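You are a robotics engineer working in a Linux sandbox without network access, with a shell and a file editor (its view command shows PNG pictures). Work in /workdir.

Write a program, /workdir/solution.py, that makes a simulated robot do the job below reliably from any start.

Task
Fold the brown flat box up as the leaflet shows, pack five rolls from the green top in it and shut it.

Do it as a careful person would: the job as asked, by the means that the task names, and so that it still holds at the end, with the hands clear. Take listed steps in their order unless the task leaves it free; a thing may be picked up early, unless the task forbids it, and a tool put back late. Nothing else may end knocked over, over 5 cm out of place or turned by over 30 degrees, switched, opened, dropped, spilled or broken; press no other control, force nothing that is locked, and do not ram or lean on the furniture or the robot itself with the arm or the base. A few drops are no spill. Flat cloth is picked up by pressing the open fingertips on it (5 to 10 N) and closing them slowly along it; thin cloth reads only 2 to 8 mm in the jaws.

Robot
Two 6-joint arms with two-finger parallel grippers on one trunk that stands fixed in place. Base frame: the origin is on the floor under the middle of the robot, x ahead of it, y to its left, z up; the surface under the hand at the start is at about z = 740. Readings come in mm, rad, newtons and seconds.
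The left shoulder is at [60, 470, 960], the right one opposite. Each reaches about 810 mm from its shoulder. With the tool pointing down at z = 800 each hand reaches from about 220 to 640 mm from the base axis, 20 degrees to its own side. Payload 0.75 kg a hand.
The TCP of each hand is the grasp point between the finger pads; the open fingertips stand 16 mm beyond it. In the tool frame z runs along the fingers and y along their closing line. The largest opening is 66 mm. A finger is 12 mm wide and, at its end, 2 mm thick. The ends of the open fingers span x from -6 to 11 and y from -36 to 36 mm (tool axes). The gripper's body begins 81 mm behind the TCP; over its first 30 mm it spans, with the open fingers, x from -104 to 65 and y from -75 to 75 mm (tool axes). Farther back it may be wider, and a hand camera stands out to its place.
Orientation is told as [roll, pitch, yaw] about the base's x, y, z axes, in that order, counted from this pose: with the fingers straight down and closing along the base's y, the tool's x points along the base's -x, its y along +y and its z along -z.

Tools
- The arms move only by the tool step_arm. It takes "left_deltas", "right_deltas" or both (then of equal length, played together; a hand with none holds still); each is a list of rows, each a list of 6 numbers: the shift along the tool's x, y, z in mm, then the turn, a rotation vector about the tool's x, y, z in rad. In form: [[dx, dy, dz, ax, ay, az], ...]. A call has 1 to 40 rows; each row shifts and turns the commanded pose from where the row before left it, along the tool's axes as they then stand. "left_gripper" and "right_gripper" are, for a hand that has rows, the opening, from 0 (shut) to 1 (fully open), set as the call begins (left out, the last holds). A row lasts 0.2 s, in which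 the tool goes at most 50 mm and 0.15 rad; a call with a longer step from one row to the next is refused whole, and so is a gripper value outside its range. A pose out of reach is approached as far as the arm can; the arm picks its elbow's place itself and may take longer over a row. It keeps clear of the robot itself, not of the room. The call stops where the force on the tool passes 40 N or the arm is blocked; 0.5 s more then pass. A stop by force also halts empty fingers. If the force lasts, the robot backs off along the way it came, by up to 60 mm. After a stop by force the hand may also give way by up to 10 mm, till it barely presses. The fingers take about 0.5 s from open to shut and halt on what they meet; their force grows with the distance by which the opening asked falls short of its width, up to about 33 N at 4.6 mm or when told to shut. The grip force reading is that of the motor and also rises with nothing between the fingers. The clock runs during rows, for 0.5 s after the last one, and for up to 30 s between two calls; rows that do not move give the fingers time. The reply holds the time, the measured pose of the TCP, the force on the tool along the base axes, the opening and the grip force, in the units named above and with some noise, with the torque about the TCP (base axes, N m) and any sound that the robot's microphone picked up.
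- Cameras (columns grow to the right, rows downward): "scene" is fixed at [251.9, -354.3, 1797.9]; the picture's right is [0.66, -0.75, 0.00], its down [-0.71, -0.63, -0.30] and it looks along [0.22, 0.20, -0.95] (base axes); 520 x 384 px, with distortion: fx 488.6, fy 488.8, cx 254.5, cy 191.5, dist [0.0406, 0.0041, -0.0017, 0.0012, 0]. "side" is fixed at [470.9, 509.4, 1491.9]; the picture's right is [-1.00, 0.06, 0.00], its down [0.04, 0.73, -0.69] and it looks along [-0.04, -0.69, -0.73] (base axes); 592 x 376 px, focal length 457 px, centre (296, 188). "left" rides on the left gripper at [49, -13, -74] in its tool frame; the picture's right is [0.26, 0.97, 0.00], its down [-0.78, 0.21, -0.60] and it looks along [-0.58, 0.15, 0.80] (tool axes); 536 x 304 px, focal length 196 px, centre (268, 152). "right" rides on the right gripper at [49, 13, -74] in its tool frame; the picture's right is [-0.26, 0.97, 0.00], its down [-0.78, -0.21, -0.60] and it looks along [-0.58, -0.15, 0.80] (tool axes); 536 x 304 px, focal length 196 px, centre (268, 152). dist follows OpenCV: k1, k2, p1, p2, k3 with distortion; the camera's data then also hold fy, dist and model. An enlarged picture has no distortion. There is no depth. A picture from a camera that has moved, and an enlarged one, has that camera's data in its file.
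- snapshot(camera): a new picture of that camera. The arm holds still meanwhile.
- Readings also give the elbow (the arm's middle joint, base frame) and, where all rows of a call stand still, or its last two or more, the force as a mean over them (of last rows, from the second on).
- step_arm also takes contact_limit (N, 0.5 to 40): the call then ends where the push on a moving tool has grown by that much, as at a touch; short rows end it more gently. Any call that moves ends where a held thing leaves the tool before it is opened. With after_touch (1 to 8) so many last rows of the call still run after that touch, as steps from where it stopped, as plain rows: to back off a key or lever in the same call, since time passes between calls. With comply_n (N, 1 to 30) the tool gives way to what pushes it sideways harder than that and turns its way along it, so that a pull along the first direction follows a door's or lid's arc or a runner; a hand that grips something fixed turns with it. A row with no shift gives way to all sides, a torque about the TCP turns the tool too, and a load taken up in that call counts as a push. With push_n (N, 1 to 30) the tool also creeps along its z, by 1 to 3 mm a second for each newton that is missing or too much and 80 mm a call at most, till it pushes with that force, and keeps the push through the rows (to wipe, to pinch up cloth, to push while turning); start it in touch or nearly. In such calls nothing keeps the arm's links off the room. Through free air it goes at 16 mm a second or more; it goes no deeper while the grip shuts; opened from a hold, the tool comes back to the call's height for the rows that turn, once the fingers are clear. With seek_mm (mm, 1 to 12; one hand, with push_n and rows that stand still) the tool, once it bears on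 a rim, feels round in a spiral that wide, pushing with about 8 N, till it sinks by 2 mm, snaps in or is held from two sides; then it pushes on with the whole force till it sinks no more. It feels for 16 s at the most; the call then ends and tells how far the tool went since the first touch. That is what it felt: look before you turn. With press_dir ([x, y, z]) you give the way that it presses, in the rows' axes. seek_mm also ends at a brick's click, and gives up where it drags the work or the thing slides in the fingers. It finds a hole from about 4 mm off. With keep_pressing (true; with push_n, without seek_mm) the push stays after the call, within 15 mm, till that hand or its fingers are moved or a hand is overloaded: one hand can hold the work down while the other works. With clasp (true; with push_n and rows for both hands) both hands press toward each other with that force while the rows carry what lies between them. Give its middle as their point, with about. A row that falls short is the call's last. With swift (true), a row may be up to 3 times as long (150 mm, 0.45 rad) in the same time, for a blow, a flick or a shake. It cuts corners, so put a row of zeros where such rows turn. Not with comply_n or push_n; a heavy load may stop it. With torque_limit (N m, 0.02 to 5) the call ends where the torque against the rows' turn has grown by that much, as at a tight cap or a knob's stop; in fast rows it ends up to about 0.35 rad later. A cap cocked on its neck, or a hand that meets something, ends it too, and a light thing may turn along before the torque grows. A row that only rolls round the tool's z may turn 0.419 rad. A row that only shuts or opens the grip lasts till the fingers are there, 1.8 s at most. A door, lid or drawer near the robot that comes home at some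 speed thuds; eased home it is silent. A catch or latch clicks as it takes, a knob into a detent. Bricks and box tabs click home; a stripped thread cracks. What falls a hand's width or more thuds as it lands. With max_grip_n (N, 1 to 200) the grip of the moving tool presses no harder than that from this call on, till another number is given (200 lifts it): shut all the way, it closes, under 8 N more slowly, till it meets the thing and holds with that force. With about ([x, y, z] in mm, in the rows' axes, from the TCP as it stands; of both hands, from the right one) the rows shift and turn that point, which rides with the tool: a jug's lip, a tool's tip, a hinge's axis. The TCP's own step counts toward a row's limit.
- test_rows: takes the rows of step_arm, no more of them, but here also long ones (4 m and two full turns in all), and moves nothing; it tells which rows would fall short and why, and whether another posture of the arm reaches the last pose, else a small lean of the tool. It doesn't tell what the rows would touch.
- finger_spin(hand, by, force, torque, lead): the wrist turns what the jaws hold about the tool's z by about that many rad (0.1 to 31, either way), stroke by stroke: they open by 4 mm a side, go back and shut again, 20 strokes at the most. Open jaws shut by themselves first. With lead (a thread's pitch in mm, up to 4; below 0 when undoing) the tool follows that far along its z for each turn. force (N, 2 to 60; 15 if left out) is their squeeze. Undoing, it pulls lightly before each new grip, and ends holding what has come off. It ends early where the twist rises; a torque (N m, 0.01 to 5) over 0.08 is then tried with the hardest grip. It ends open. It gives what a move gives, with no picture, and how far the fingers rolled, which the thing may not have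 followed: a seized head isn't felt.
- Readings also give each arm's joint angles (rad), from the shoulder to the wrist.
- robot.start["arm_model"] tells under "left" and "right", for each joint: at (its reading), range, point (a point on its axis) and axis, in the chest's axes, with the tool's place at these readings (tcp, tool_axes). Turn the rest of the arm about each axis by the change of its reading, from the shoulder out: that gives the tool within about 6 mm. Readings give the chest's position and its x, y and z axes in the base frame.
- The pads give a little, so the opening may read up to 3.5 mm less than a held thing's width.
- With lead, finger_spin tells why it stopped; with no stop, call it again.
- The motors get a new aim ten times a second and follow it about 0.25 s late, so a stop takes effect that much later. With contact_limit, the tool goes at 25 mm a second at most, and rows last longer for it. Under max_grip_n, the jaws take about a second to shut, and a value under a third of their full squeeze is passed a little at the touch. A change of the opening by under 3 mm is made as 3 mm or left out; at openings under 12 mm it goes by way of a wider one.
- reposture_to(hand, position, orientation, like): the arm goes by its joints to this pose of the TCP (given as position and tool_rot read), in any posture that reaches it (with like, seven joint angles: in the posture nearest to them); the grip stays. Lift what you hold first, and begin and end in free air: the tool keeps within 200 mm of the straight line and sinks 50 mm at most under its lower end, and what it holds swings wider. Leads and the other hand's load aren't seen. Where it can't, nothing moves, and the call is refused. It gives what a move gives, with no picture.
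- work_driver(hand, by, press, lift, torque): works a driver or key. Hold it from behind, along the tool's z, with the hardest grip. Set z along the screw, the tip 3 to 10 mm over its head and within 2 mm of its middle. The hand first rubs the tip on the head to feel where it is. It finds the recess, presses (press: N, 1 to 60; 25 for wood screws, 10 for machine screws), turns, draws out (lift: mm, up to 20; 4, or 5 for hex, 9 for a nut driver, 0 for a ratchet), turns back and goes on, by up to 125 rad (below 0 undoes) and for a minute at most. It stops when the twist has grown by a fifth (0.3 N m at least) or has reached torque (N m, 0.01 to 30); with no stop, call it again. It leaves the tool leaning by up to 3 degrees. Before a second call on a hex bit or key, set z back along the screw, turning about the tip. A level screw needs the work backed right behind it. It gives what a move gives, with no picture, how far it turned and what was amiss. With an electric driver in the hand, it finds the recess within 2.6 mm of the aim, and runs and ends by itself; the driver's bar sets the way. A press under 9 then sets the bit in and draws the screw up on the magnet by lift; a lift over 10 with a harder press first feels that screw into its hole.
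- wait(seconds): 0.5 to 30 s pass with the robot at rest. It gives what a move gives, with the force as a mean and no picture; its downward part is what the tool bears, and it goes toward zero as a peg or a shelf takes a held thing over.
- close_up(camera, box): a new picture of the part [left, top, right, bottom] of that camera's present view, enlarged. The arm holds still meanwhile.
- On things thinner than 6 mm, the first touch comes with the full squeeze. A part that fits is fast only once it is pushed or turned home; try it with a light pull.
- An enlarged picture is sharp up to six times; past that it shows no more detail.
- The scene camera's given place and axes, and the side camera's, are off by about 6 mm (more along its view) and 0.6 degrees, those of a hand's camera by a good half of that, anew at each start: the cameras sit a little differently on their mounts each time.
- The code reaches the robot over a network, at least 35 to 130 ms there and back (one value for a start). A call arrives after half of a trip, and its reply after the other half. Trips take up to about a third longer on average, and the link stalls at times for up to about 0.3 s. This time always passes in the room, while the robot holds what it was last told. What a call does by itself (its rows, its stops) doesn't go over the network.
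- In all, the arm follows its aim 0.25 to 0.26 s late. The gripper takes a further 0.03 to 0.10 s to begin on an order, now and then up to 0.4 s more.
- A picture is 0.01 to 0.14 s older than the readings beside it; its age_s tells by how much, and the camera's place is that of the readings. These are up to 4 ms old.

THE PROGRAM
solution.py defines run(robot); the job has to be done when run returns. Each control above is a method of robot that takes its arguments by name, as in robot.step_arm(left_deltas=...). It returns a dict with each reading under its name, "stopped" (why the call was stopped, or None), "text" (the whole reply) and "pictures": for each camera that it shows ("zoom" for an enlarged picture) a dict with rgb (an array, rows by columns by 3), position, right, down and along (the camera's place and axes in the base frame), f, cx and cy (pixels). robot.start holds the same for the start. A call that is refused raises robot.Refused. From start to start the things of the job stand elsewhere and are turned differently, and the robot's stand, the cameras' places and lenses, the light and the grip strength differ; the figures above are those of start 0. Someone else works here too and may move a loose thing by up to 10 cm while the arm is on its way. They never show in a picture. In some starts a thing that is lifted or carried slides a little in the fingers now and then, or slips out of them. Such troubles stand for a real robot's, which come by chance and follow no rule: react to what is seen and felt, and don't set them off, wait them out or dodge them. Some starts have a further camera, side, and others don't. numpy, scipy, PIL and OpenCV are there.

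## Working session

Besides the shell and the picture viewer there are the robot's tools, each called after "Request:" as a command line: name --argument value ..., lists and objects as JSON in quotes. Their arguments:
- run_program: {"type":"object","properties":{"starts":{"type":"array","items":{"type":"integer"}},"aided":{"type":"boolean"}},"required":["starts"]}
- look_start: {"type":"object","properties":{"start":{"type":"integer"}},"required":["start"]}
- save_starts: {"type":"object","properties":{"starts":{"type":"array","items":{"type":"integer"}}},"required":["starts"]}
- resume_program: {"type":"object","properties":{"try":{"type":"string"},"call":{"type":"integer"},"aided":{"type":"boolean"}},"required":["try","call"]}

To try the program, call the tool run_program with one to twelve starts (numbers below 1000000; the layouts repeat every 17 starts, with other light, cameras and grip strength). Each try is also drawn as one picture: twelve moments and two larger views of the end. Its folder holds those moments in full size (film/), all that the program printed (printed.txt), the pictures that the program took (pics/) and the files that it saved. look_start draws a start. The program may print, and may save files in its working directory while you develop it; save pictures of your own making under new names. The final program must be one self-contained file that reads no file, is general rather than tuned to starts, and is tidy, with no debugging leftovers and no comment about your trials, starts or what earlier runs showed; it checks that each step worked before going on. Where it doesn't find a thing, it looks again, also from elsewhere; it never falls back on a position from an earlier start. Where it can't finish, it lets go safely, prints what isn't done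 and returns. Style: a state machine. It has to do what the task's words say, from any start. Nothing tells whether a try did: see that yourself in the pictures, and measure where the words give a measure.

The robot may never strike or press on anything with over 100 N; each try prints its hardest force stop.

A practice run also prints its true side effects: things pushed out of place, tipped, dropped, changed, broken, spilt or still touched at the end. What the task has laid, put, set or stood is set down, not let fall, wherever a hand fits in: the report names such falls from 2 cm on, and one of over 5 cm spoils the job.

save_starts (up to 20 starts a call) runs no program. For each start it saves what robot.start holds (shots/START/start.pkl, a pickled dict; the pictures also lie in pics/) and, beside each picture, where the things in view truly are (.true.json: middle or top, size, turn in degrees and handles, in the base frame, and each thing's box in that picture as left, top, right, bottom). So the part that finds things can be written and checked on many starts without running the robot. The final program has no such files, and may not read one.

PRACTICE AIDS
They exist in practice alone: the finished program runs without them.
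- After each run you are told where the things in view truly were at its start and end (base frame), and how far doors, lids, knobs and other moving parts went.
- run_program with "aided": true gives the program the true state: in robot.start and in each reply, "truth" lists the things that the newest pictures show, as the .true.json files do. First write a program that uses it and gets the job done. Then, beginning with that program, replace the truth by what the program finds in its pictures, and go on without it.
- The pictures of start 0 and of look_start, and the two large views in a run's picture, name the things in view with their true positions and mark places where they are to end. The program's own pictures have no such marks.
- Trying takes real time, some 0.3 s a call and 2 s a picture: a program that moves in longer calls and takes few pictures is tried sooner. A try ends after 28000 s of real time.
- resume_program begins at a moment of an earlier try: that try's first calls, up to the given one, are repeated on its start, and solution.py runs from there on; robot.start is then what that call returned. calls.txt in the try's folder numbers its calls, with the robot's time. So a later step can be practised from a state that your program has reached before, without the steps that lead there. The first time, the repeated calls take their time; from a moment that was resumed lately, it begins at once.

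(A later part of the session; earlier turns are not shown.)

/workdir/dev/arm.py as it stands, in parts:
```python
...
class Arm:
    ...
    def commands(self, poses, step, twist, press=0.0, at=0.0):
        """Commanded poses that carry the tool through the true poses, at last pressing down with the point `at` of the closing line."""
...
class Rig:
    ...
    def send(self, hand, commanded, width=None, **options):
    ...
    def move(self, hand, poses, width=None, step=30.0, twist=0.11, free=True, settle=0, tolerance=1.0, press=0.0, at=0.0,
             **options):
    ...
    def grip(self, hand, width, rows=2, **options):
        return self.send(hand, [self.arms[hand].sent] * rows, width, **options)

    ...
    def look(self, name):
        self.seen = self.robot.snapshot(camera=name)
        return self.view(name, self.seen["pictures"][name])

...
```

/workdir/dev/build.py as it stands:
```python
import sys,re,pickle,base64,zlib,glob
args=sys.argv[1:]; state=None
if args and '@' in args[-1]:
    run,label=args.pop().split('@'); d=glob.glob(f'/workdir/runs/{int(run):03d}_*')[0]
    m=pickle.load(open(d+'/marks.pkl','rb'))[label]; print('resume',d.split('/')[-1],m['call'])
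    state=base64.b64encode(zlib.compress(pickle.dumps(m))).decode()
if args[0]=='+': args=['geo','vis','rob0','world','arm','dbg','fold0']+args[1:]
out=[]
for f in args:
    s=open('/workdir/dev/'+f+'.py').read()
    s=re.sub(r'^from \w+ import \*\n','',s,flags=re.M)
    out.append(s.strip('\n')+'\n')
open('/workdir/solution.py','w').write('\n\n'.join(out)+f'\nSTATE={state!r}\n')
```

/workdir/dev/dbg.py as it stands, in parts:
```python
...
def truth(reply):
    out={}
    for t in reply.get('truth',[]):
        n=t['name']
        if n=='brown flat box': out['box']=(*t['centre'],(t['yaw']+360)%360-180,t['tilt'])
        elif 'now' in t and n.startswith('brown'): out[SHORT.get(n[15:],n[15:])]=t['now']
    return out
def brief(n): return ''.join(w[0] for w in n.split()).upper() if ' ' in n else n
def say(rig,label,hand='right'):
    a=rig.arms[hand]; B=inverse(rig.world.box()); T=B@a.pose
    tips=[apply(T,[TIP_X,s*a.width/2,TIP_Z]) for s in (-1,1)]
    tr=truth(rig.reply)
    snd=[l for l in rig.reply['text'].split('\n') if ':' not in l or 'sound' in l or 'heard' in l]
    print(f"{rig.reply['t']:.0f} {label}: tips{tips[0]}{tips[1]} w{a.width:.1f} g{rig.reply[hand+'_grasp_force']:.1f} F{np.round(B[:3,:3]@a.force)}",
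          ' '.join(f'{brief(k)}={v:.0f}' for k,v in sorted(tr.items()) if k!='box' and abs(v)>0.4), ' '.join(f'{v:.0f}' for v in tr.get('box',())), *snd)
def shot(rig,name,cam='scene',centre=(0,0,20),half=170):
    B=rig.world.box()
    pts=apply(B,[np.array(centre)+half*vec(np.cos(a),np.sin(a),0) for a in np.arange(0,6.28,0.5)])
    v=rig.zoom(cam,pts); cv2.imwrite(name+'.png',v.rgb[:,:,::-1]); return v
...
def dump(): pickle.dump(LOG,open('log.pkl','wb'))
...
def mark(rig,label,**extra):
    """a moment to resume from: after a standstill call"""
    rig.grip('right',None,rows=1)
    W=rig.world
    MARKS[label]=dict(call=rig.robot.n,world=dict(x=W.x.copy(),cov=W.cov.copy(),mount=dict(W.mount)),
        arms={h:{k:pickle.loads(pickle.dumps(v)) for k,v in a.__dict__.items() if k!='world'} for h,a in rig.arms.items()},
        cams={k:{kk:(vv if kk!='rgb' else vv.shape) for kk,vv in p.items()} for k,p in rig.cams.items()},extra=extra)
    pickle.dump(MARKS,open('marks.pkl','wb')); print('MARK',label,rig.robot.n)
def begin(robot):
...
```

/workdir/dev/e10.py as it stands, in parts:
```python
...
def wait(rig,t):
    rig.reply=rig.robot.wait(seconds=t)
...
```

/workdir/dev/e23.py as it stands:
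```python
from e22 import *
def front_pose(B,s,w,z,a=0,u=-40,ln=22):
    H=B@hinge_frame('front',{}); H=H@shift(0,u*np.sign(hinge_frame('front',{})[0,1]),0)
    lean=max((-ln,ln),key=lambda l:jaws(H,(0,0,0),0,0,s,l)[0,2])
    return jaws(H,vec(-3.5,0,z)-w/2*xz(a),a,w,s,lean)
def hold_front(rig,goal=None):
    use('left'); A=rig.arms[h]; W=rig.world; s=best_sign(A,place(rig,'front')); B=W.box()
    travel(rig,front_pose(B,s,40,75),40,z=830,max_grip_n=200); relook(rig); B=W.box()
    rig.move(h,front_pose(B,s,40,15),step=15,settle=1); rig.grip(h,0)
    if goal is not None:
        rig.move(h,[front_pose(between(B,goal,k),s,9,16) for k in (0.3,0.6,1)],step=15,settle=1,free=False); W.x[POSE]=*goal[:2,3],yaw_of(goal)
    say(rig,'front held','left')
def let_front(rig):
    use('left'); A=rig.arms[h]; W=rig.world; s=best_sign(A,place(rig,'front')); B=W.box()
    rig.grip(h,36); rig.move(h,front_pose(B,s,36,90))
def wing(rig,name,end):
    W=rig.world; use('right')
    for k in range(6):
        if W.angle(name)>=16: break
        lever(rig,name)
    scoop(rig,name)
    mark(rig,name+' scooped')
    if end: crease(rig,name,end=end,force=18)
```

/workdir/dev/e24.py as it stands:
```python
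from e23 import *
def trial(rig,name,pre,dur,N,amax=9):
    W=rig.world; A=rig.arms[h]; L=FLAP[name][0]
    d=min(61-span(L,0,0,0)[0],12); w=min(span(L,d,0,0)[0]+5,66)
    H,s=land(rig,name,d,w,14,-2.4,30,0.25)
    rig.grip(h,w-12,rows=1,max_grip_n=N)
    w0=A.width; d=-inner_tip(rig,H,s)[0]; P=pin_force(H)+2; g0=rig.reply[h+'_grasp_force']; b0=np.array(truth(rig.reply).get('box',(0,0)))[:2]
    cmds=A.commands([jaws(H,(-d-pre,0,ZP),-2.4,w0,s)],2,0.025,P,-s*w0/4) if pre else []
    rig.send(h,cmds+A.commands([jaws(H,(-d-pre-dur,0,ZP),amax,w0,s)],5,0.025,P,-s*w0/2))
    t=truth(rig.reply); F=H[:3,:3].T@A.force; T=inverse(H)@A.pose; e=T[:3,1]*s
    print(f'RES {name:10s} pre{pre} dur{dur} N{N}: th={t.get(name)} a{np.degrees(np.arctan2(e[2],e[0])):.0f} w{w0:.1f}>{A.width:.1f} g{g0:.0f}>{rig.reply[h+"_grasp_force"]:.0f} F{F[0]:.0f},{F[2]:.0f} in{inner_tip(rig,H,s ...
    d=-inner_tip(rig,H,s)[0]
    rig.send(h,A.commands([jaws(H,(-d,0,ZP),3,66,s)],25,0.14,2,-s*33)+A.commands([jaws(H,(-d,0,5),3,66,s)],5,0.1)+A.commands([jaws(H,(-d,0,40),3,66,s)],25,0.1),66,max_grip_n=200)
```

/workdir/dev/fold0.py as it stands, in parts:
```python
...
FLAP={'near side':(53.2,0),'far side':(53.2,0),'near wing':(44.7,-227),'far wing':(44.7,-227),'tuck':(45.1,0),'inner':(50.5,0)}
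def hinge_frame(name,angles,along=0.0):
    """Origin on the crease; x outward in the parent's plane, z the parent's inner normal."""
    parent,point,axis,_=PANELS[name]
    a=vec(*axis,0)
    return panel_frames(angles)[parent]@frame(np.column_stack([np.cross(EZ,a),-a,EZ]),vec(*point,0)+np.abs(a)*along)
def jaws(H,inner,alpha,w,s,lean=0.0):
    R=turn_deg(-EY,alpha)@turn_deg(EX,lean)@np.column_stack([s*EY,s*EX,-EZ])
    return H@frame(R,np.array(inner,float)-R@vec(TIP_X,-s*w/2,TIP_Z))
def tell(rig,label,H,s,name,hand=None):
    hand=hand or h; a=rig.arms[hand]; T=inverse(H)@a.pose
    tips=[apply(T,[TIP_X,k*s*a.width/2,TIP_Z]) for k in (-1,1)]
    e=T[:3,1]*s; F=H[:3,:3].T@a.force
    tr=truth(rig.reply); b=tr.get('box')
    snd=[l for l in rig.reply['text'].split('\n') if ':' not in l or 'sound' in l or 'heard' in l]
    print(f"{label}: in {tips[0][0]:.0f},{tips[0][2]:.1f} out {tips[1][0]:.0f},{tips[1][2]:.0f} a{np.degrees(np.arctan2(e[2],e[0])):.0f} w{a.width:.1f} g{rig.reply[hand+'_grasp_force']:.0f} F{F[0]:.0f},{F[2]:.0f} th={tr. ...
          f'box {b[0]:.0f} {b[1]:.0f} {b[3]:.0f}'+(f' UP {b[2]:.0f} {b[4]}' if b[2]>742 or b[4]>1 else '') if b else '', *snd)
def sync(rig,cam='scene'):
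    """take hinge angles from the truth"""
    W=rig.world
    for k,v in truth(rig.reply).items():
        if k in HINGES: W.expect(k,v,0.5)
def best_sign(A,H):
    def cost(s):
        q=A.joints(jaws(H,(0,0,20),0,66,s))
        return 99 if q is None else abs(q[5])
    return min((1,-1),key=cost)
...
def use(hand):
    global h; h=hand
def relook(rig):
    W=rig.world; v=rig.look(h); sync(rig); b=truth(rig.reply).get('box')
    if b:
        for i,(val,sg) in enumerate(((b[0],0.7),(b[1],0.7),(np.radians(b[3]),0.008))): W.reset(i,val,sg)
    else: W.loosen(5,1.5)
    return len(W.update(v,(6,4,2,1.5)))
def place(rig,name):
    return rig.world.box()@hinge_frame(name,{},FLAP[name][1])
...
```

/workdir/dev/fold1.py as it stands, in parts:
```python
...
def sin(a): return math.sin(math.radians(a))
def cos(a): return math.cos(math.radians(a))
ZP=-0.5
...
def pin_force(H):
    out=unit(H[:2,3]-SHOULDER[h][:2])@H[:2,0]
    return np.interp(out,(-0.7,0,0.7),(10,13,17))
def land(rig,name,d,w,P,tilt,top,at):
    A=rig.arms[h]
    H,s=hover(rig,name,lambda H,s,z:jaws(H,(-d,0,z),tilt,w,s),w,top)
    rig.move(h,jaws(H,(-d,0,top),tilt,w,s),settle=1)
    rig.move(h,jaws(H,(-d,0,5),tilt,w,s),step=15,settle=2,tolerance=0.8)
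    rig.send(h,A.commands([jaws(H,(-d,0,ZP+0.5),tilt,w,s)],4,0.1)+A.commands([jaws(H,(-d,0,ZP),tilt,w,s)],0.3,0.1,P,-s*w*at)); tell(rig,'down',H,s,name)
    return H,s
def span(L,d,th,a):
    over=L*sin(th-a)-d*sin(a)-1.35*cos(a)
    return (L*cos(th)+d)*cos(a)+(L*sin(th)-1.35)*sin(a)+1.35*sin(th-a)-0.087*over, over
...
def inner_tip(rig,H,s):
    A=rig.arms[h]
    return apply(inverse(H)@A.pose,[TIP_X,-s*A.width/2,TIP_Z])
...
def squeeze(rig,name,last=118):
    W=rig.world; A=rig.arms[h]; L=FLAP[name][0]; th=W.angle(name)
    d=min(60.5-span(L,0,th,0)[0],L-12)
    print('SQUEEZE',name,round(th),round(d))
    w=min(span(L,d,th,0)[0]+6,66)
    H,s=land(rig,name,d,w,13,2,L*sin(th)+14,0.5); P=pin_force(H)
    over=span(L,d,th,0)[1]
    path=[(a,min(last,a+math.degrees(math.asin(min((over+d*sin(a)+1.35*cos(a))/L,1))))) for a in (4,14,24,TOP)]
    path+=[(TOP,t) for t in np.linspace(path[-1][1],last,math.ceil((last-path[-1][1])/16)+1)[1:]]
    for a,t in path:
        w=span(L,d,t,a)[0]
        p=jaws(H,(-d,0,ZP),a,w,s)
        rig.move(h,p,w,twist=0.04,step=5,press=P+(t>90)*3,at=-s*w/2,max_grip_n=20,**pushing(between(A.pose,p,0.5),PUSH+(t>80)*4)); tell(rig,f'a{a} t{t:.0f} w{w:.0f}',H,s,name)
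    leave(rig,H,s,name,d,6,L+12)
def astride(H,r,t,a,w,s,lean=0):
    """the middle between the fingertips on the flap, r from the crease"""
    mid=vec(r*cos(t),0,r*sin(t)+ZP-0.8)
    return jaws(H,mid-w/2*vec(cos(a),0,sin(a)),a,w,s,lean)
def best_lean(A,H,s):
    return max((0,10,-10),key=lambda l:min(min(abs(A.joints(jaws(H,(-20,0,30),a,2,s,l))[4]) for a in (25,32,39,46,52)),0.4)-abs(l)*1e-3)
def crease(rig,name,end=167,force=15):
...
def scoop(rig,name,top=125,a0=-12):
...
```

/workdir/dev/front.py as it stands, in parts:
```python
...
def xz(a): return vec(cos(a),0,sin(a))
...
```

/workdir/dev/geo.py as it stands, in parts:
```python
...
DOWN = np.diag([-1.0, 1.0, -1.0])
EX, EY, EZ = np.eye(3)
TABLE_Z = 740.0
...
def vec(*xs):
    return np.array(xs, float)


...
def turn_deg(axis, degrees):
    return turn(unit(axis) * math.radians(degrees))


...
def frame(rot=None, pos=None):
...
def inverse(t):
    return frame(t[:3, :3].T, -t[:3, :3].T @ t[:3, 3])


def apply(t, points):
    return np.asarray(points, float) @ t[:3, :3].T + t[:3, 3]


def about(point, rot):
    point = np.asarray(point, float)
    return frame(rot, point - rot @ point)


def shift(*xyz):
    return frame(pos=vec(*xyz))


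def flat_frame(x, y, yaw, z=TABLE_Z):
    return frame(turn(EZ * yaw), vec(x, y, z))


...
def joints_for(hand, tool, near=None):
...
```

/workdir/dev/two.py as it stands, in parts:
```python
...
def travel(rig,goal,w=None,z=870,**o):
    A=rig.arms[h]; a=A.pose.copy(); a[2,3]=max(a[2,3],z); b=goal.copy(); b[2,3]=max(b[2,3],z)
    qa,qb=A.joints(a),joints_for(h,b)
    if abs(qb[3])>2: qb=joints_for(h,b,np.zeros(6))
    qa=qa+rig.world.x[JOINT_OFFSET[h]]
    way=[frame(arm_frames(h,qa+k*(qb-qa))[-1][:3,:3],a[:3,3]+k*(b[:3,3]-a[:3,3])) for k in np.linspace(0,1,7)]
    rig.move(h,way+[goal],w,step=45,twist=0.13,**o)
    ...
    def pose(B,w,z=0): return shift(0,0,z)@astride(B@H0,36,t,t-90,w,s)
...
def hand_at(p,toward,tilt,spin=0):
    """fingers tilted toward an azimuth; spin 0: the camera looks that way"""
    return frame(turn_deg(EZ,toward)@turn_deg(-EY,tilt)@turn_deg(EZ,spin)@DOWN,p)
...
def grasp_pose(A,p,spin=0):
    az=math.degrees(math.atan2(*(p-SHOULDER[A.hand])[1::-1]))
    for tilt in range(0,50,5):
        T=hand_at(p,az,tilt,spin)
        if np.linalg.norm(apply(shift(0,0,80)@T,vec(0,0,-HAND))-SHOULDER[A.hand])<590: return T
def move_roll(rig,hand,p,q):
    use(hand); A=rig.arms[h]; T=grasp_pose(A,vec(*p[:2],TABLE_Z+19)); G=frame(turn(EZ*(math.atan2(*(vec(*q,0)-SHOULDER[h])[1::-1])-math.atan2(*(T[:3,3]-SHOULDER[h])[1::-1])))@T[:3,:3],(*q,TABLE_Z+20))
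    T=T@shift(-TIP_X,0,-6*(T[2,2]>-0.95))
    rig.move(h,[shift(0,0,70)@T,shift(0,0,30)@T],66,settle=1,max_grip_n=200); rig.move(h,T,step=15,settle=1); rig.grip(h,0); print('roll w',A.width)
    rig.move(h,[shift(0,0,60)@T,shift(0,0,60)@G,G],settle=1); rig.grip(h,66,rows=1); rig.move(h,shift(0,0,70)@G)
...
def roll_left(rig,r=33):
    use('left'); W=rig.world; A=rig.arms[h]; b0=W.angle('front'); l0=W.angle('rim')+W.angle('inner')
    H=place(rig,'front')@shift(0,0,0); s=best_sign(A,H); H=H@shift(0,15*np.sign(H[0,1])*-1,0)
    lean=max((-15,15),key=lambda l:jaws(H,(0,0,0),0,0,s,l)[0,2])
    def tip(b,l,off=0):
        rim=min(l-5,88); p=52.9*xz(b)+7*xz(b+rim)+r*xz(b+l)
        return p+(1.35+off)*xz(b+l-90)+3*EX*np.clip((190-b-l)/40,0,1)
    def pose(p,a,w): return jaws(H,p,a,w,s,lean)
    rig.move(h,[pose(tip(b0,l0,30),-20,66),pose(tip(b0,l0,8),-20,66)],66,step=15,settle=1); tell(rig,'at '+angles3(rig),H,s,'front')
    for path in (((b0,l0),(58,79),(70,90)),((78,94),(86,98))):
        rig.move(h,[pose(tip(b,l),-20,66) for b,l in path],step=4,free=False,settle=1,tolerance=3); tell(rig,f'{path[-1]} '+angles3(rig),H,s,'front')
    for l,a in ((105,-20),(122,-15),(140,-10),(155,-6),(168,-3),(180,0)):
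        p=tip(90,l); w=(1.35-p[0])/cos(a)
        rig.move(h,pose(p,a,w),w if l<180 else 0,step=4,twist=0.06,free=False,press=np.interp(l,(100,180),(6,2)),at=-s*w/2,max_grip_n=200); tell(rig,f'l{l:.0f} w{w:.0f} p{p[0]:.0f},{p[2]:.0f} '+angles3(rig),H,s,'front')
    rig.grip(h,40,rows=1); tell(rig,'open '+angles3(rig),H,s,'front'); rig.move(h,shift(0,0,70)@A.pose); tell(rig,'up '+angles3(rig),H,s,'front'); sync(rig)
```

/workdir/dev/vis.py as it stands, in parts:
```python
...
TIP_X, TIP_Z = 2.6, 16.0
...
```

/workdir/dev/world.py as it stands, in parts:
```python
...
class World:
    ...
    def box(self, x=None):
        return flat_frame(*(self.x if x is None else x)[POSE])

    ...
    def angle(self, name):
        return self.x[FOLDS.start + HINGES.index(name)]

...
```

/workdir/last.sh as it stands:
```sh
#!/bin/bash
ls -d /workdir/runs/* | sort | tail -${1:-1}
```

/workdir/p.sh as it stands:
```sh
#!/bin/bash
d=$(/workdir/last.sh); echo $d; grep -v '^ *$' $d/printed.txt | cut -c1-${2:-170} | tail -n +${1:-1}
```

```bash
/workdir/p.sh 1 150 | grep -v '^ *{}\|resync\|miss\|~~\|^down'
```

```text
/workdir/runs/048_start2
RES near side  pre0 dur0 N7: th=12.8 a9 w59.7>59.3 g7>5 F8,15 in[-4.2 -0.6] moved 0.0
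RES far side   pre0 dur0 N7: th=12.3 a8 w57.8>57.4 g8>6 F16,10 in[-4.8 -1.6] moved -1.9998868575083644
RES far wing   pre0 dur0 N7: th=13.7 a9 w53.6>51.7 g5>8 F15,11 in[-9.4 -1.9] moved -2.0247321718372477
RES near wing  pre0 dur0 N7: th=14.6 a9 w56.2>55.5 g9>6 F10,16 in[-9.1 -0.9] moved -1.9998461554424602
RES near side  pre5 dur3 N7: th=14.4 a10 w60.8>60.0 g7>4 F16,22 in[-7.6 -0.7] moved -0.9996055384317156
RES far side   pre5 dur3 N7: th=11.9 a8 w58.9>57.0 g6>5 F17,9 in[-12.8  -1.3] moved -9.956374705178787
RES far wing   pre5 dur3 N7: th=13.9 a8 w55.9>54.7 g5>5 F17,10 in[-19.4  -1.8] moved -9.210994931873577
RES near wing  pre5 dur3 N7: th=16.4 a10 w57.0>55.9 g7>7 F13,22 in[-14.7  -0.5] moved -3.9507393309599554
RES near side  pre5 dur3 N12: th=14.7 a10 w61.2>60.4 g10>10 F15,22 in[-6.7 -0.4] moved -0.9594411316102501
RES far side   pre5 dur3 N12: th=11.7 a8 w57.0>55.9 g8>4 F16,8 in[-11.7  -1.2] moved -9.984619021080203
RES far wing   pre5 dur3 N12: th=14.4 a9 w55.9>54.7 g10>10 F16,9 in[-18.3  -1.2] moved -8.235876219520796
Traceback (most recent call last):
  File "solution.py", line 1334, in run
    trial(rig,name,pre,dur,N)
  File "solution.py", line 1319, in trial
    H,s=land(rig,name,d,w,14,-2.4,30,0.25)
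  File "solution.py", line 849, in land
    rig.move(h,jaws(H,(-d,0,5),tilt,w,s),step=15,settle=2,tolerance=0.8)
  File "solution.py", line 655, in move
    self.send(hand, arm.commands(poses, step, twist, press, at), width, **options)
  File "solution.py", line 741, in send_logged
    r=_send(self,hand,commanded,width,**o); a=self.arms[hand]
  File "solution.py", line 642, in send
    raise RuntimeError(short[0])
RuntimeError: right hand out of reach, approached as far as the arm can: row 2 (row 2: the arm would meet the robot's body; short by 6.0 mm and 0.0 ra
```

```bash
cd /workdir/dev; sed -i '/^def run(robot):/,$d' e24.py; cat > e25.py <<'EOF'
from e24 import *
def lever(rig,name,top=34,pre=3,dur=4):
    W=rig.world; A=rig.arms[h]; L=FLAP[name][0]; th=max(W.angle(name),0)
    d=min(61-span(L,0,th,0)[0],18 if th>8 else 12); w=min(span(L,d,th,0)[0]+5,66)
    print('LEVER',name,round(th),round(d))
    H,s=land(rig,name,d,w,14,-2.4 if th<6 else -1.5,max(L*sin(th)+14,30),0.25 if th<6 else 0.45)
    rig.grip(h,w-14,rows=1,max_grip_n=8); tell(rig,'grip',H,s,name)
    w0=A.width; d=-inner_tip(rig,H,s)[0]; P=pin_force(H)+2
    rig.send(h,A.commands([jaws(H,(-d-pre,0,ZP),-2.4,w0,s)],2,0.025,P,-s*w0/4)+A.commands([jaws(H,(-d-pre-dur/2,0,ZP),16,w0-1-th/8,s)],5,0.03,P,-s*w0/2)); tell(rig,'half',H,s,name)
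    rig.move(h,jaws(H,(-d-pre-dur,0,ZP),top,w0-3-th/4,s),w0-20,step=5,twist=0.035,press=P,at=-s*w0/2); tell(rig,'rolled',H,s,name)
    d=-inner_tip(rig,H,s)[0]; w=A.width
    rig.move(h,jaws(H,(-d,0,ZP),20,w,s),twist=0.09,step=9,press=6,at=-s*w/2)
    rig.send(h,A.commands([jaws(H,(-d,0,ZP),5,66,s)],25,0.14,2,-s*33)+A.commands([jaws(H,(-d,0,5),4,66,s)],5,0.1)
             +A.commands([jaws(H,(-d,0,L+12),4,66,s)],25,0.1),66,max_grip_n=200)
    tell(rig,'up',H,s,name); sync(rig)
def run(robot):
  try:
    rig=begin(robot); W=rig.world
    let_front(rig); rig.move('left',frame(DOWN,(300,200,950)))
    wing(rig,'far wing',168)
    mark(rig,'wings')
    wing(rig,'tuck',0)
    mark(rig,'tuck')
  finally:
    dump(); print(' '*2600)
EOF
python3 build.py + fold1 ear front two front2 e21 e22 e23 e24 e25 "47@near wing"
```

```text
resume 047_start2 521
```

Request:
resume_program --try "047_start2" --call 521 --aided true

```text
start 2: the program ran to its end; ended at 858 s after 72 calls; force stops 0; side effects: none; picture: runs/049_start2/film.png
truly, at the start (base frame, mm): brown flat box middle [435.0, -249.0, 741.0], turned 179.0 degrees; roll middle [347.0, 76.0, 750.0], turned -33.0 degrees; brown flat box inside top [435.0, -250.0, 743.0], turned 179.0 degrees; roll middle [310.0, -24.0, 750.0], turned -65.0 degrees; roll middle [440.0, -20.0, 750.0], turned 10.0 degrees; roll middle [447.0, 82.0, 750.0], turned 29.0 degrees; roll middle [556.0, 22.0, 750.0], turned 82.0 degrees; brown flat box right side middle [302.0, -246.0, 741.0], turned to 0.0 degrees (shut 90.0, open 0.0); brown flat box front wall middle [437.0, -140.0, 741.0], turned to -0.0 degrees (shut 90.0, open 0.0); brown flat box back wall middle [433.0, -357.0, 741.0], turned to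 -0.0 degrees (shut 90.0, open 0.0); brown flat box right front ear middle [304.0, -139.0, 741.0], turned to -0.0 degrees (shut 90.0, open 0.0); brown flat box wall top middle [438.0, -111.0, 741.0], turned to -0.0 degrees (shut 90.0, open 0.0); brown flat box right back ear middle [300.0, -354.0, 741.0], turned to 0.0 degrees (shut 90.0, open 0.0); brown flat box inner wall middle [438.0, -81.0, 741.0], turned to -0.0 degrees (shut 90.0, open 0.0); brown flat box left side middle [568.0, -251.0, 741.0], turned to 0.0 degrees (shut 90.0, open 0.0); brown flat box left front ear middle [570.0, -144.0, 741.0], turned to -0.0 degrees (shut 90.0, open 0.0)
truly, at the end (base frame, mm): brown flat box middle [402.0, -72.0, 741.0], turned 173.0 degrees; roll middle [301.0, 292.0, 750.0], turned -16.0 degrees; brown flat box inside top [402.0, -73.0, 743.0], turned 173.0 degrees; roll middle [395.0, 292.0, 750.0], turned 46.0 degrees; roll middle [310.0, 202.0, 750.0], turned -48.0 degrees; roll middle [442.0, 201.0, 750.0], turned 27.0 degrees; roll middle [556.0, 22.0, 750.0], turned 82.0 degrees; brown flat box lid flap middle [368.0, -367.0, 761.0], turned to 63.2 degrees (shut 90.0, open 0.0); brown flat box lid middle [378.0, -281.0, 741.0], turned to -0.0 degrees (shut 90.0, open 0.0); brown flat box right lid wing middle [278.0, -273.0, 762.0], turned to 93.8 degrees (shut 90.0, open 0.0); brown flat box left lid wing middle [499.0, -299.0, 747.0], turned to 15.1 degrees (shut 90.0, open 0.0); brown flat box back wall middle [390.0, -179.0, 741.0], turned to 0.0 degrees (shut 90.0, open 0.0); brown flat box left back ear middle [471.0, -169.0, 769.0], turned to 67.5 degrees (shut 90.0, open 0.0); brown flat box right back ear middle [312.0, -152.0, 769.0], turned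 to 65.7 degrees (shut 90.0, open 0.0); brown flat box wall top middle [411.0, 6.0, 795.0], turned to 81.4 degrees (shut 90.0, open 0.0); brown flat box front wall middle [411.0, 10.0, 768.0], turned to 89.5 degrees (shut 90.0, open 0.0)
truly, parts that move: brown flat box right side turns from 90 (shut) to 0 (open) degrees: 0 at the start, 0 to 88.9 on the way, 88.8 at the end; brown flat box front wall turns from 90 (shut) to 0 (open) degrees: -0 at the start, -0 to 89.8 on the way, 89.5 at the end; brown flat box back wall turns from 90 (shut) to 0 (open) degrees: -0 at the start, -0.1 to 0.2 on the way, 0 at the end; brown flat box right front ear turns from 90 (shut) to 0 (open) degrees: -0 at the start, -0 to -0 on the way, -0 at the end; brown flat box wall top turns from 90 (shut) to 0 (open) degrees: -0 at the start, -0 to 81.7 on the way, 81.4 at the end; brown flat box right back ear turns from 90 (shut) to 0 (open) degrees: 0 at the start, 0 to 66 on the way, 65.7 at the end; brown flat box inner wall turns from 90 (shut) to 0 (open) degrees: -0 at the start, -0 to 98.9 on the way, 97.8 at the end; brown flat box left side turns from 90 (shut) to 0 (open) degrees: 0 at the start, 0 to 88.9 on the way, 88.8 at the end
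```

```bash
/workdir/p.sh 1 130 | grep -v '^ *{}\|resync\|miss\|~~'
```

```text
/workdir/runs/049_start2
LEVER far wing 1 12
down: in -10,-1.4 out 51,-4 a-2 w61.2 g0 F2,17 th=0.3 box 411 -98 2
grip: in -9,-1.4 out 45,-4 a-3 w54.0 g6 F-2,22 th=0.3 box 412 -98 2
half: in -16,-0.4 out 35,13 a15 w52.8 g7 F16,13 th=22.1 box 407 -99 1
rolled: in -17,1.9 out 24,29 a34 w49.0 g6 F10,8 th=42.8 box 405 -99 1
up: in -16,55.1 out 50,60 a4 w65.7 g0 F-3,-6 th=16.2 box 400 -99 0
SCOOP far wing 16 10 38
astride: in 9,6.8 out 46,-1 a-12 w37.6 g0 F-15,4 th=16.2 box 400 -99 0
t16 w24: in 19,5.0 out 41,0 a-12 w22.0 g0 F-16,4 th=16.0 box 400 -99 0
STOPPED stopped in row 2 (right hand): the held thing left the tool; the commanded pose is now the measured one
t37 w12: in 30,24.9 out 39,23 a-11 w9.5 g0 F-14,1 th=20.2 box 404 -96 -2
t57 w7: in 24,36.9 out 27,36 a-11 w3.0 g0 F19,-4 th=20.2 box 404 -96 -2
t78 w3: in 14,43.2 out 14,43 a-11 w0.0 g26 F17,-4 th=20.2 box 404 -96 -2
top: in -15,33.8 out -15,34 a36 w0.0 g26 F4,-0 th=20.2 box 404 -96 -2
back: in 14,43.5 out 14,44 a-10 w0.0 g26 F-15,1 th=20.2 box 404 -96 -2
up: in -0,96.9 out 39,91 a-9 w39.9 g0 F-3,-6 th=20.2 box 404 -96 -2
MARK far wing scooped 552
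CREASE far wing 20 -10
astride: in 8,16.2 out 52,7 a-12 w44.1 g0 F9,0 th=20.2 box 404 -96 -2
grip: in 11,33.4 out 11,33 a-11 w0.0 g26 F16,-4 th=15.0 box 401 -89 -5
top: in -21,26.1 out -21,26 a48 w0.0 g26 F4,4 th=15.0 box 401 -89 -5
open: in -36,10.1 out -27,19 a45 w12.2 g0 F4,-4 th=15.0 box 401 -89 -5
open: in -47,2.4 out -29,14 a31 w21.7 g0 F-2,-3 th=15.0 box 400 -86 -6
flat150: in -57,2.8 out -36,9 a16 w22.0 g0 F-9,2 th=15.0 box 399 -87 -6
flat159: in -61,0.5 out -39,4 a9 w21.7 g0 F-9,5 th=15.0 box 399 -87 -6
flat168: in -61,-0.1 out -39,1 a3 w22.0 g0 F-9,10 th=15.0 box 399 -86 -6
up: in -17,63.1 out 5,65 a6 w22.0 g0 F-3,-7 th=15.0 box 399 -86 -6
MARK wings 565
LEVER tuck 1 12
down: in -11,-0.0 out 51,-3 a-2 w62.3 g1 F-2,14 th=0.6 box 399 -86 -6
grip: in -10,-0.3 out 46,-2 a-2 w55.5 g9 F-5,15 th=0.9 box 398 -88 -6
half: in -12,0.0 out 39,15 a16 w54.0 g9 F11,17 th=24.0 box 400 -86 -7
rolled: in -17,0.2 out 26,28 a33 w51.3 g5 F14,21 th=44.1 box 406 -83 -8
up: in -16,60.7 out 50,65 a4 w66.1 g0 F0,-8 th=18.1 box 406 -72 -7
SCOOP tuck 18 12 39
astride: in 7,9.2 out 45,1 a-12 w39.1 g0 F-1,4 th=18.1 box 406 -72 -7
t18 w25: in 16,6.3 out 38,2 a-12 w22.4 g1 F-3,6 th=18.5 box 406 -70 -7
t38 w13: in 21,19.7 out 31,17 a-12 w10.6 g11 F-0,-8 th=39.2 box 406 -71 -7
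t58 w7: in 15,30.9 out 20,30 a-12 w4.9 g18 F1,-7 th=59.3 box 405 -72 -7
t78 w3: in 5,35.3 out 7,35 a-12 w1.9 g33 F1,-8 th=75.9 box 408 -71 -7
top: in -21,25.3 out -20,26 a35 w1.9 g32 F8,5 th=124.0 box 410 -73 -8
back: in 5,33.6 out 7,33 a-12 w1.9 g34 F-4,-6 th=77.9 box 401 -72 -6
up: in -14,80.7 out 25,72 a-12 w39.9 g0 F1,-8 th=63.2 box 402 -72 -7
MARK tuck scooped 592
MARK tuck 593
```

```bash
cd /workdir/dev; sed -i '/^def run(robot):/,$d' e25.py; cat > e26.py <<'EOF'
from e25 import *
def pre_raise(rig,top=78):
    use('right'); W=rig.world; A=rig.arms[h]; th=W.angle('tuck')
    H=lambda g:W.box()@hinge_frame('tuck',{'back':g})
    s=best_sign(A,H(0))
    travel(rig,shift(0,0,45)@astride(H(0),30,th,-12,36,s),36,z=850,max_grip_n=200); relook(rig)
    rig.move(h,astride(H(0),28,th,-12,36,s),step=15,settle=1)
    rig.move(h,[astride(H(0),28,t,-12,2,s) for t in (th,70,78)],0,free=False); tell(rig,'grip',H(0),s,'tuck')
    def T(g,t,w=2): return astride(H(g)@shift(0,0,1.3),28,t,t-90,w,s)
    for gs in ((8,16,24,32),(40,48,56,64,71,top),(65,50,40)):
        rig.move(h,[T(g,np.interp(g,(0,top),(78,50))) for g in gs],step=20,free=False); say(rig,f'g{gs[-1]}')
    rig.grip(h,40,rows=1); rig.move(h,A.pose@shift(0,0,-60)); say(rig,'off'); sync(rig)
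def put_roll(rig,p,uv,along_u):
    use('left'); A=rig.arms[h]; B=rig.world.box()
    G=min((B@hand_at((*uv,20+2.7),k,0) for k in ((90,-90) if along_u else (0,180))),key=lambda T:abs(joints_for(h,T)[5]))
    T=grasp_pose(A,vec(*p[:2],TABLE_Z+19)); tilt=math.degrees(math.acos(-T[2,2])); print('tilt',tilt)
    if tilt>1:
        move_roll(rig,'left',p,(400,230)); return put_roll(rig,(400,230),uv,along_u)
    T=T@shift(-TIP_X,0,0); G=G@shift(-TIP_X,0,0)
    travel(rig,shift(0,0,30)@T,66,z=840,settle=1,max_grip_n=200); rig.move(h,T,step=15,settle=1); rig.grip(h,0); print('roll w',A.width)
    travel(rig,shift(0,0,55)@G,z=840,settle=1); rig.move(h,G,step=15,settle=1); rig.grip(h,59,rows=1); rig.move(h,shift(0,0,70)@G); say(rig,'put','left')
def run(robot):
  try:
    rig=begin(robot); W=rig.world
    use('right'); lever(rig,'far wing'); scoop(rig,'far wing'); crease(rig,'far wing',end=162,force=18)
    mark(rig,'wings')
    hold_front(rig,flat_frame(385,40,0)); pre_raise(rig); let_front(rig)
    mark(rig,'open')
    rig.move('right',shift(0,-100,0)@rig.arms['right'].pose)
    for p,uv,k in (((310,202),(52,-34),1),((442,201),(-52,-34),1),((395,292),(52,34),1),((301,292),(-52,34),1),((556,22),(0,0),0)):
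        put_roll(rig,p,uv,k)
    mark(rig,'packed')
  finally:
    dump(); print(' '*2600)
EOF
python3 build.py + fold1 ear front two front2 e21 e22 e23 e24 e25 e26 "49@tuck"
```

```text
resume 049_start2 593
```

Request:
resume_program --try "049_start2" --call 593 --aided true

```text
start 2: the program crashed; ended at 935 s after 52 calls; force stops 0; side effects: band box front is still touched; band box inner is still touched; band box flap is still touched; picture: runs/050_start2/film.png
truly, at the start (base frame, mm): brown flat box middle [435.0, -249.0, 741.0], turned 179.0 degrees; roll middle [347.0, 76.0, 750.0], turned -33.0 degrees; brown flat box inside top [435.0, -250.0, 743.0], turned 179.0 degrees; roll middle [310.0, -24.0, 750.0], turned -65.0 degrees; roll middle [440.0, -20.0, 750.0], turned 10.0 degrees; roll middle [447.0, 82.0, 750.0], turned 29.0 degrees; roll middle [556.0, 22.0, 750.0], turned 82.0 degrees; brown flat box right side middle [302.0, -246.0, 741.0], turned to 0.0 degrees (shut 90.0, open 0.0); brown flat box front wall middle [437.0, -140.0, 741.0], turned to -0.0 degrees (shut 90.0, open 0.0); brown flat box back wall middle [433.0, -357.0, 741.0], turned to -0.0 degrees (shut 90.0, open 0.0); brown flat box right front ear middle [304.0, -139.0, 741.0], turned to -0.0 degrees (shut 90.0, open 0.0); brown flat box wall top middle [438.0, -111.0, 741.0], turned to -0.0 degrees (shut 90.0, open 0.0); brown flat box right back ear middle [300.0, -354.0, 741.0], turned to 0.0 degrees (shut 90.0, open 0.0); brown flat box inner wall middle [438.0, -81.0, 741.0], turned to -0.0 degrees (shut 90.0, open 0.0); brown flat box left side middle [568.0, -251.0, 741.0], turned to 0.0 degrees (shut 90.0, open 0.0); brown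 flat box left front ear middle [570.0, -144.0, 741.0], turned to -0.0 degrees (shut 90.0, open 0.0)
truly, at the end (base frame, mm): brown flat box middle [388.0, 43.0, 747.0], turned -180.0 degrees; roll middle [301.0, 292.0, 750.0], turned -16.0 degrees; brown flat box inside top [388.0, 42.0, 749.0], turned -180.0 degrees; roll middle [395.0, 292.0, 750.0], turned 46.0 degrees; roll middle [310.0, 202.0, 750.0], turned -48.0 degrees; roll middle [442.0, 201.0, 750.0], turned 27.0 degrees; roll middle [556.0, 22.0, 750.0], turned 82.0 degrees; brown flat box lid flap middle [388.0, -213.0, 870.0], turned to 64.9 degrees (shut 90.0, open 0.0); brown flat box inner wall middle [387.0, 119.0, 771.0], turned to 97.8 degrees (shut 90.0, open 0.0); brown flat box front wall middle [387.0, 126.0, 769.0], turned to 90.4 degrees (shut 90.0, open 0.0); brown flat box wall top middle [387.0, 124.0, 796.0], turned to 82.7 degrees (shut 90.0, open 0.0); brown flat box right side middle [280.0, 44.0, 773.0], turned to 88.8 degrees (shut 90.0, open 0.0); brown flat box lid middle [388.0, -154.0, 805.0], turned to 23.0 degrees (shut 90.0, open 0.0); brown flat box left lid wing middle [497.0, -145.0, 824.0], turned to 71.0 degrees (shut 90.0, open 0.0); brown flat box right lid wing middle [288.0, -145.0, 824.0], turned to 93.7 degrees (shut 90.0, open 0.0); brown flat box left side middle [494.0, 45.0, 774.0], turned to 88.9 degrees (shut 90.0, open 0.0)
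truly, parts that move: brown flat box right side turns from 90 (shut) to 0 (open) degrees: 0 at the start, 0 to 88.8 on the way, 88.8 at the end; brown flat box front wall turns from 90 (shut) to 0 (open) degrees: -0 at the start, -0 to 90.4 on the way, 90.4 at the end; brown flat box back wall turns from 90 (shut) to 0 (open) degrees: -0 at the start, -0.1 to -0 on the way, 0 at the end; brown flat box right front ear turns from 90 (shut) to 0 (open) degrees: -0 at the start, -0 to 89.6 on the way, 89.6 at the end; brown flat box wall top turns from 90 (shut) to 0 (open) degrees: -0 at the start, -0 to 82.7 on the way, 82.7 at the end; brown flat box right back ear turns from 90 (shut) to 0 (open) degrees: 0 at the start, 0 to 65.8 on the way, 65.6 at the end; brown flat box inner wall turns from 90 (shut) to 0 (open) degrees: -0 at the start, -0 to 98.8 on the way, 97.8 at the end; brown flat box left side turns from 90 (shut) to 0 (open) degrees: 0 at the start, 0 to 88.9 on the way, 88.9 at the end
                                                                                                                                                                                                                                                                                                                                                                                                                                                                                                                                                                                                                                                                                                                                                                                                                                                                                                                                                                                                                                                                                                                                                                                                                                                                                                                                                                                                                                     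                                                                                                                                                                    
Traceback (most recent call last):
  File "solution.py", line 1371, in run
    hold_front(rig,flat_frame(385,40,0)); pre_raise(rig); let_front(rig)
                                          ~~~~~~~~~^^^^^
  File "solution.py", line 1355, in pre_raise
    rig.move(h,[T(g,np.interp(g,(0,top),(78,50))) for g in gs],step=20,free=False); say(rig,f'g{gs[-1]}')
    ~~~~~~~~^^^^^^^^^^^^^^^^^^^^^^^^^^^^^^^^^^^^^^^^^^^^^^^^^^^^^^^^^^^^^^^^^^^^^^
  File "solution.py", line 655, in move
    self.send(hand, arm.commands(poses, step, twist, press, at), width, **options)
                    ~~~~~~~~~~~~^^^^^^^^^^^^^^^^^^^^^^^^^^^^^^^
  File "solution.py", line 577, in commands
    raise RuntimeError("out of reach")
RuntimeError: out of reach
```

```bash
/workdir/p.sh 1 190 | grep -v '^ *{}\|resync\|miss\|~~'
```

```text
/workdir/runs/050_start2
LEVER far wing 15 18
down: in -14,-0.9 out 52,-2 a-1 w66.1 g0 F-2,19 th=15.1 box 402 -72 -7
grip: in -10,-1.3 out 46,-2 a-1 w56.2 g6 F-7,20 th=15.5 box 404 -72 -6
half: in -18,0.1 out 33,14 a16 w52.8 g5 F14,9 th=37.4 box 402 -74 -8
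rolled: in -17,1.8 out 20,26 a33 w44.8 g5 F11,7 th=56.2 box 399 -73 -9
up: in -14,62.5 out 52,68 a5 w66.1 g0 F-2,-7 th=24.3 box 393 -71 -9
SCOOP far wing 24 16 40
astride: in 5,8.2 out 44,0 a-12 w39.9 g0 F5,4 th=24.3 box 393 -71 -9
t24 w26: in 17,6.2 out 39,2 a-12 w23.2 g1 F-13,3 th=24.4 box 394 -70 -8
STOPPED stopped in row 1 (right hand): the held thing left the tool; the commanded pose is now the measured one
t42 w15: in 21,16.4 out 32,14 a-11 w11.4 g8 F8,11 th=43.3 box 395 -71 -9
t60 w8: in 14,26.3 out 20,25 a-11 w6.1 g14 F11,-4 th=58.0 box 393 -69 -9 UP 743 1
t78 w3: in 7,30.5 out 9,30 a-11 w1.9 g33 F14,-4 th=76.4 box 395 -69 -9 UP 743 1
top: in -16,24.1 out -14,25 a35 w1.9 g33 F1,9 th=124.7 box 402 -74 -11
back: in 8,28.7 out 10,28 a-12 w1.9 g33 F-11,4 th=78.3 box 394 -73 -8
up: in -8,75.0 out 31,67 a-11 w39.9 g0 F-2,-7 th=63.4 box 394 -73 -8
CREASE far wing 63 -10
astride: in -2,28.7 out 29,22 a-12 w31.9 g0 F14,-5 th=63.4 box 394 -73 -8
grip: in 8,29.1 out 10,29 a-11 w1.9 g33 F14,-5 th=78.1 box 398 -74 -9
top: in -24,19.0 out -22,20 a48 w1.9 g33 F3,4 th=136.9 box 399 -78 -10
open: in -33,9.1 out -25,18 a45 w12.5 g3 F6,-4 th=136.5 box 398 -77 -11
open: in -47,2.2 out -28,13 a31 w21.7 g0 F-2,-4 th=112.0 box 393 -71 -14
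flat148: in -56,1.8 out -35,8 a16 w21.7 g0 F-3,-4 th=100.0 box 389 -71 -16
flat155: in -56,0.7 out -35,7 a17 w21.3 g0 F5,14 th=100.1 box 389 -71 -16
flat162: in -57,0.3 out -36,3 a8 w20.9 g0 F-3,12 th=93.2 box 389 -71 -16
up: in -19,59.4 out 3,61 a5 w21.7 g0 F-2,-8 th=71.0 box 389 -71 -16
MARK wings 632
926 front held: tips[-40.3  76.6  14.6][-40.3  85.   14.6] w8.4 g32.8 F[  5. -12.   0.] FS=89 FW=71 front=90 inner=98 NBE=66 NS=89 rim=82 tuck=63 387 43 742 0 0
grip: in 5,28.8 out 7,28 a-12 w1.9 g33 F3,-4 th=77.3 box 387 43 0 UP 743 0
935 g32: tips[   0.8 -256.5  135.9][   0.8 -254.7  135.6] w1.9 g33.1 F[-10. -11.  -3.] FS=89 FW=71 front=90 inner=98 lid=23 NS=89 NW=94 rim=83 tuck=65 388 43 747 0 3
Traceback (most recent call last):
  File "solution.py", line 1371, in run
    hold_front(rig,flat_frame(385,40,0)); pre_raise(rig); let_front(rig)
  File "solution.py", line 1355, in pre_raise
    rig.move(h,[T(g,np.interp(g,(0,top),(78,50))) for g in gs],step=20,free=False); say(rig,f'g{gs[-1]}')
  File "solution.py", line 655, in move
    self.send(hand, arm.commands(poses, step, twist, press, at), width, **options)
  File "solution.py", line 577, in commands
    raise RuntimeError("out of reach")
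RuntimeError: out of reach
```

```bash
cd /workdir/dev; sed -i '/^def run(robot):/,$d' e26.py; cat > fold2.py <<'EOF'
from e26 import *
AMAX=47
def span2(L,d,t,a):
    """opening at which the outer finger meets the flap, and how far up the pad its edge is"""
    if t<84.3+a: return span(L,d,t,a)
    return (d*sin(t)+1.35-1.35*-cos(t))/sin(t-a), span(L,d,t,a)[1]
def fold_pass(rig,name,last,N=9):
    W=rig.world; A=rig.arms[h]; L=FLAP[name][0]; th=max(W.angle(name),0)
    d=min(61-span(L,0,th,0)[0],12 if th<8 else 0.8*L); w=min(span(L,d,th,0)[0]+5,66)
    a0=np.interp(th,(6,10,30),(-2.4,-1.5,1))
    H=place(rig,name); lean=best_lean(A,H,best_sign(A,H))
    print('PASS',name,round(th),round(d),lean)
    H,s=land(rig,name,d,w,14,a0,max(L*sin(th)+14,30),np.interp(th,(6,10,30),(0.25,0.45,0.5)))
    P=pin_force(H)+2; pull=0
    if th<38:
        rig.grip(h,w-14,rows=1,max_grip_n=8); tell(rig,'grip',H,s,name)
        pin=-inner_tip(rig,H,s)[0]; d=A.width+0.5-span(L,0,th,0)[0]; pull=3
    else: pin=d
    over=span(L,d,th,0)[1]
    def stuck(a): return a+math.degrees(math.asin(min((over+d*sin(a)+1.35*cos(a))/L,1)))
    rolls=np.linspace(0,AMAX,48); ts=[min(stuck(a),a+80) for a in rolls]
    end=last if ts[-1]-AMAX>43 else min(ts[-1],last)
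    while span2(L,d,end,AMAX)[0]<3 or (end>140 and (L*cos(end)+d)*cos(AMAX+5.7)+(L*sin(end)-1.35)*sin(AMAX+5.7)<0): end-=1
    def pose(t,w=None):
        a=np.interp(t,ts,rolls); w=span2(L,d,t,a)[0] if w is None else w
        return jaws(H,(-pin-pull*(1+min((t-th)/40,1)),0,ZP),a,w,s,lean*np.clip((a-12)/20,0,1)),w
    first=A.commands([jaws(H,(-pin-pull,0,ZP),a0,A.width,s)],2,0.025,P,-s*A.width/4) if pull else []
    stops=np.linspace(th,end,math.ceil((end-th)/22)+1)
    for t0,t in zip(stops,stops[1:]):
        w=pose(t)[1]
        rig.send(h,first+A.commands([pose(k)[0] for k in np.linspace(t0,t,4)[1:]],4,0.035 if t0<25 else 0.06,P,-s*w/2),max(w-(6 if t<100 else 1.5),0),max_grip_n=N if t<70 else 13); first=[]
        tell(rig,f't{t:.0f} w{w:.0f}',H,s,name)
    rest=max(0.59*(end-15),th); pin=-inner_tip(rig,H,s)[0]; pull=0
    if end>100:
        p,w=pose((end+rest)/2); rig.send(h,A.commands([p],8,0.1,7,-s*w/2),w+1)
    rig.send(h,A.commands([jaws(H,(-pin,0,ZP),18,60,s)],25,0.14,3,-s*30)+A.commands([jaws(H,(-pin,0,2),5,66,s)],10,0.14)
             +A.commands([jaws(H,(-pin,0,L+12),4,66,s)],25,0.1),66,max_grip_n=200)
    tell(rig,'up',H,s,name); sync(rig)
def fold_flap(rig,name,rest,last):
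    use('right')
    for k in range(7):
        if rig.world.angle(name)>=rest: return
        fold_pass(rig,name,last)
EOF
cat > lid.py <<'EOF'
from fold2 import *
def shut(rig):
    W=rig.world; R=rig.arms['right']; Lf=rig.arms['left']
    use('left'); sl=best_sign(Lf,place(rig,'front')); B=W.box()
    fp=lambda B,w,z:front_pose(B,sl,w,z,0,0,0)
    travel(rig,fp(B,30,75),30,z=830,max_grip_n=200); relook(rig); B=W.box()
    rig.move(h,fp(B,30,12),step=15,settle=1); rig.grip(h,0)
    def tilted(k): return B@about(vec(0,83,0),turn_deg(-EX,k))
    rig.move(h,[fp(tilted(k),9,12) for k in (5,10,15,21)],free=False,twist=0.06); say(rig,'tilted','left')
    use('right'); H=B@hinge_frame('back',{}); s=best_sign(R,H)
    T=lambda l:print(l,' '.join(f'{brief(k)}={v:.0f}' for k,v in sorted(truth(rig.reply).items()) if k in ('back','lid','tuck','near wing','far wing')),np.round(truth(rig.reply).get('box',(0,))),'R',inner_tip(rig,H,s)[::2],H[:3,:3].T[::2]@R.force,rig.reply.get('heard',''))
    def paddle(g,l,at=134,w=66,a=-45):
        tip=52.8*xz(g)+153.8*xz(g+l)+1.35*xz(g+l-90)-(153.8-at)*xz(max(g+l,114.7+a))
        return jaws(H,tip+3.1*xz(a)*np.clip((160-g-l)/50,0,1),a,w,s)
    travel(rig,paddle(20,0,w=20)@shift(0,0,-50),20,z=880,max_grip_n=200); rig.move(h,paddle(20,0,w=20),step=20); T('under')
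    rig.move(h,[paddle(g,l,w=20) for g,l in ((26,3),(32,6))],step=12,free=False); T('lifted')
    use('left'); rig.move(h,[fp(tilted(k),9,12) for k in (15,10,5,0)],free=False,twist=0.06,press=3); T('level'); use('right')
    for path,w in ((((42,9),(52,11)),40),(((62,12),(72,13)),66),(((82,14),(90,16)),66),(((90,26),(90,36)),66)):
        rig.move(h,[paddle(g,l,w=w) for g,l in path],w,step=14,free=False); T(f'{path[-1]}')
    shot(rig,'raised')
    use('left'); rig.grip(h,30,rows=1); Hf=place(rig,'front')
    def guide(v,z,a=-25): return jaws(Hf,vec(v-81.6,0,z-1.35)+3.1*xz(a),a,0,sl)
    rig.move(h,[fp(B,30,66),guide(125,85)]); rig.grip(h,0,rows=1); T('left off')
    use('right')
    for path in (((43,120),(50,100)),((56,80),(61,62)),((64,52),(66,48))):
        rig.move(h,[paddle(90,l,at) for l,at in path],step=8,free=False,settle=1); T(f'{path[-1]}')
    shot(rig,'low'); rig.look('left')
    mark(rig,'low')
    th=W.angle('tuck'); hinge=vec(-81.6+153.8*cos(24),54.2+153.8*sin(24))
    def edge(t): return hinge+45.1*vec(cos(24-t),sin(24-t))+vec(1.35,0)
    use('left'); e=edge(th); rig.move(h,guide(e[0]+8,e[1]-12),step=10,settle=1); T('guide')
    for t in np.linspace(th,104,4)[1:]:
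        e=edge(t); rig.move(h,guide(e[0],max(e[1]-12,62)),step=5,free=False,settle=1); T(f't{t:.0f} {e} L{(apply(inverse(B)@Lf.pose,[TIP_X,0,TIP_Z]))[1:]}')
    use('right')
    for l in (71,76,80):
        rig.move(h,paddle(90,l,48),step=2,free=False,settle=1,press=3,at=-s*33); T(f'l{l}')
    use('left'); rig.move(h,[guide(100,66),guide(130,100)],step=15); T('left off')
    use('right')
    for l,P in ((85,5),(90,8),(91,12)):
        rig.move(h,paddle(90,l,48),step=2,free=False,press=P,at=-s*33); T(f'l{l}')
    rig.send(h,R.commands([paddle(90,86,48)],1,0.1)+R.commands([paddle(90,86,48)@shift(0,0,-70)],20,0.1)); T('off')
    rig.robot.wait(seconds=10); shot(rig,'shut'); rig.grip(h,None); T('end')
EOF
cat > e27.py <<'EOF'
from lid import *
def run(robot):
  try:
    rig=begin(robot); W=rig.world
    hold_front(rig,flat_frame(405,-80,0)); let_front(rig)
    fold_flap(rig,'far wing',84,162)
    mark(rig,'wings')
    hold_front(rig,flat_frame(385,40,0)); let_front(rig)
    for p,uv,k in (((310,202),(52,-34),1),((442,201),(-52,-34),1),((395,292),(52,34),1),((301,292),(-52,34),1),((556,22),(0,0),0)):
        put_roll(rig,p,uv,k)
    mark(rig,'packed')
    shut(rig)
  finally:
    dump(); print(' '*2600)
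EOF
echo 'python3 /workdir/dev/build.py + fold1 ear front two front2 e21 e22 e23 e24 e25 e26 fold2 lid "$@"' > b.sh; chmod +x b.sh; ./b.sh e27 "50@wings"
```

```text
resume 050_start2 632
```

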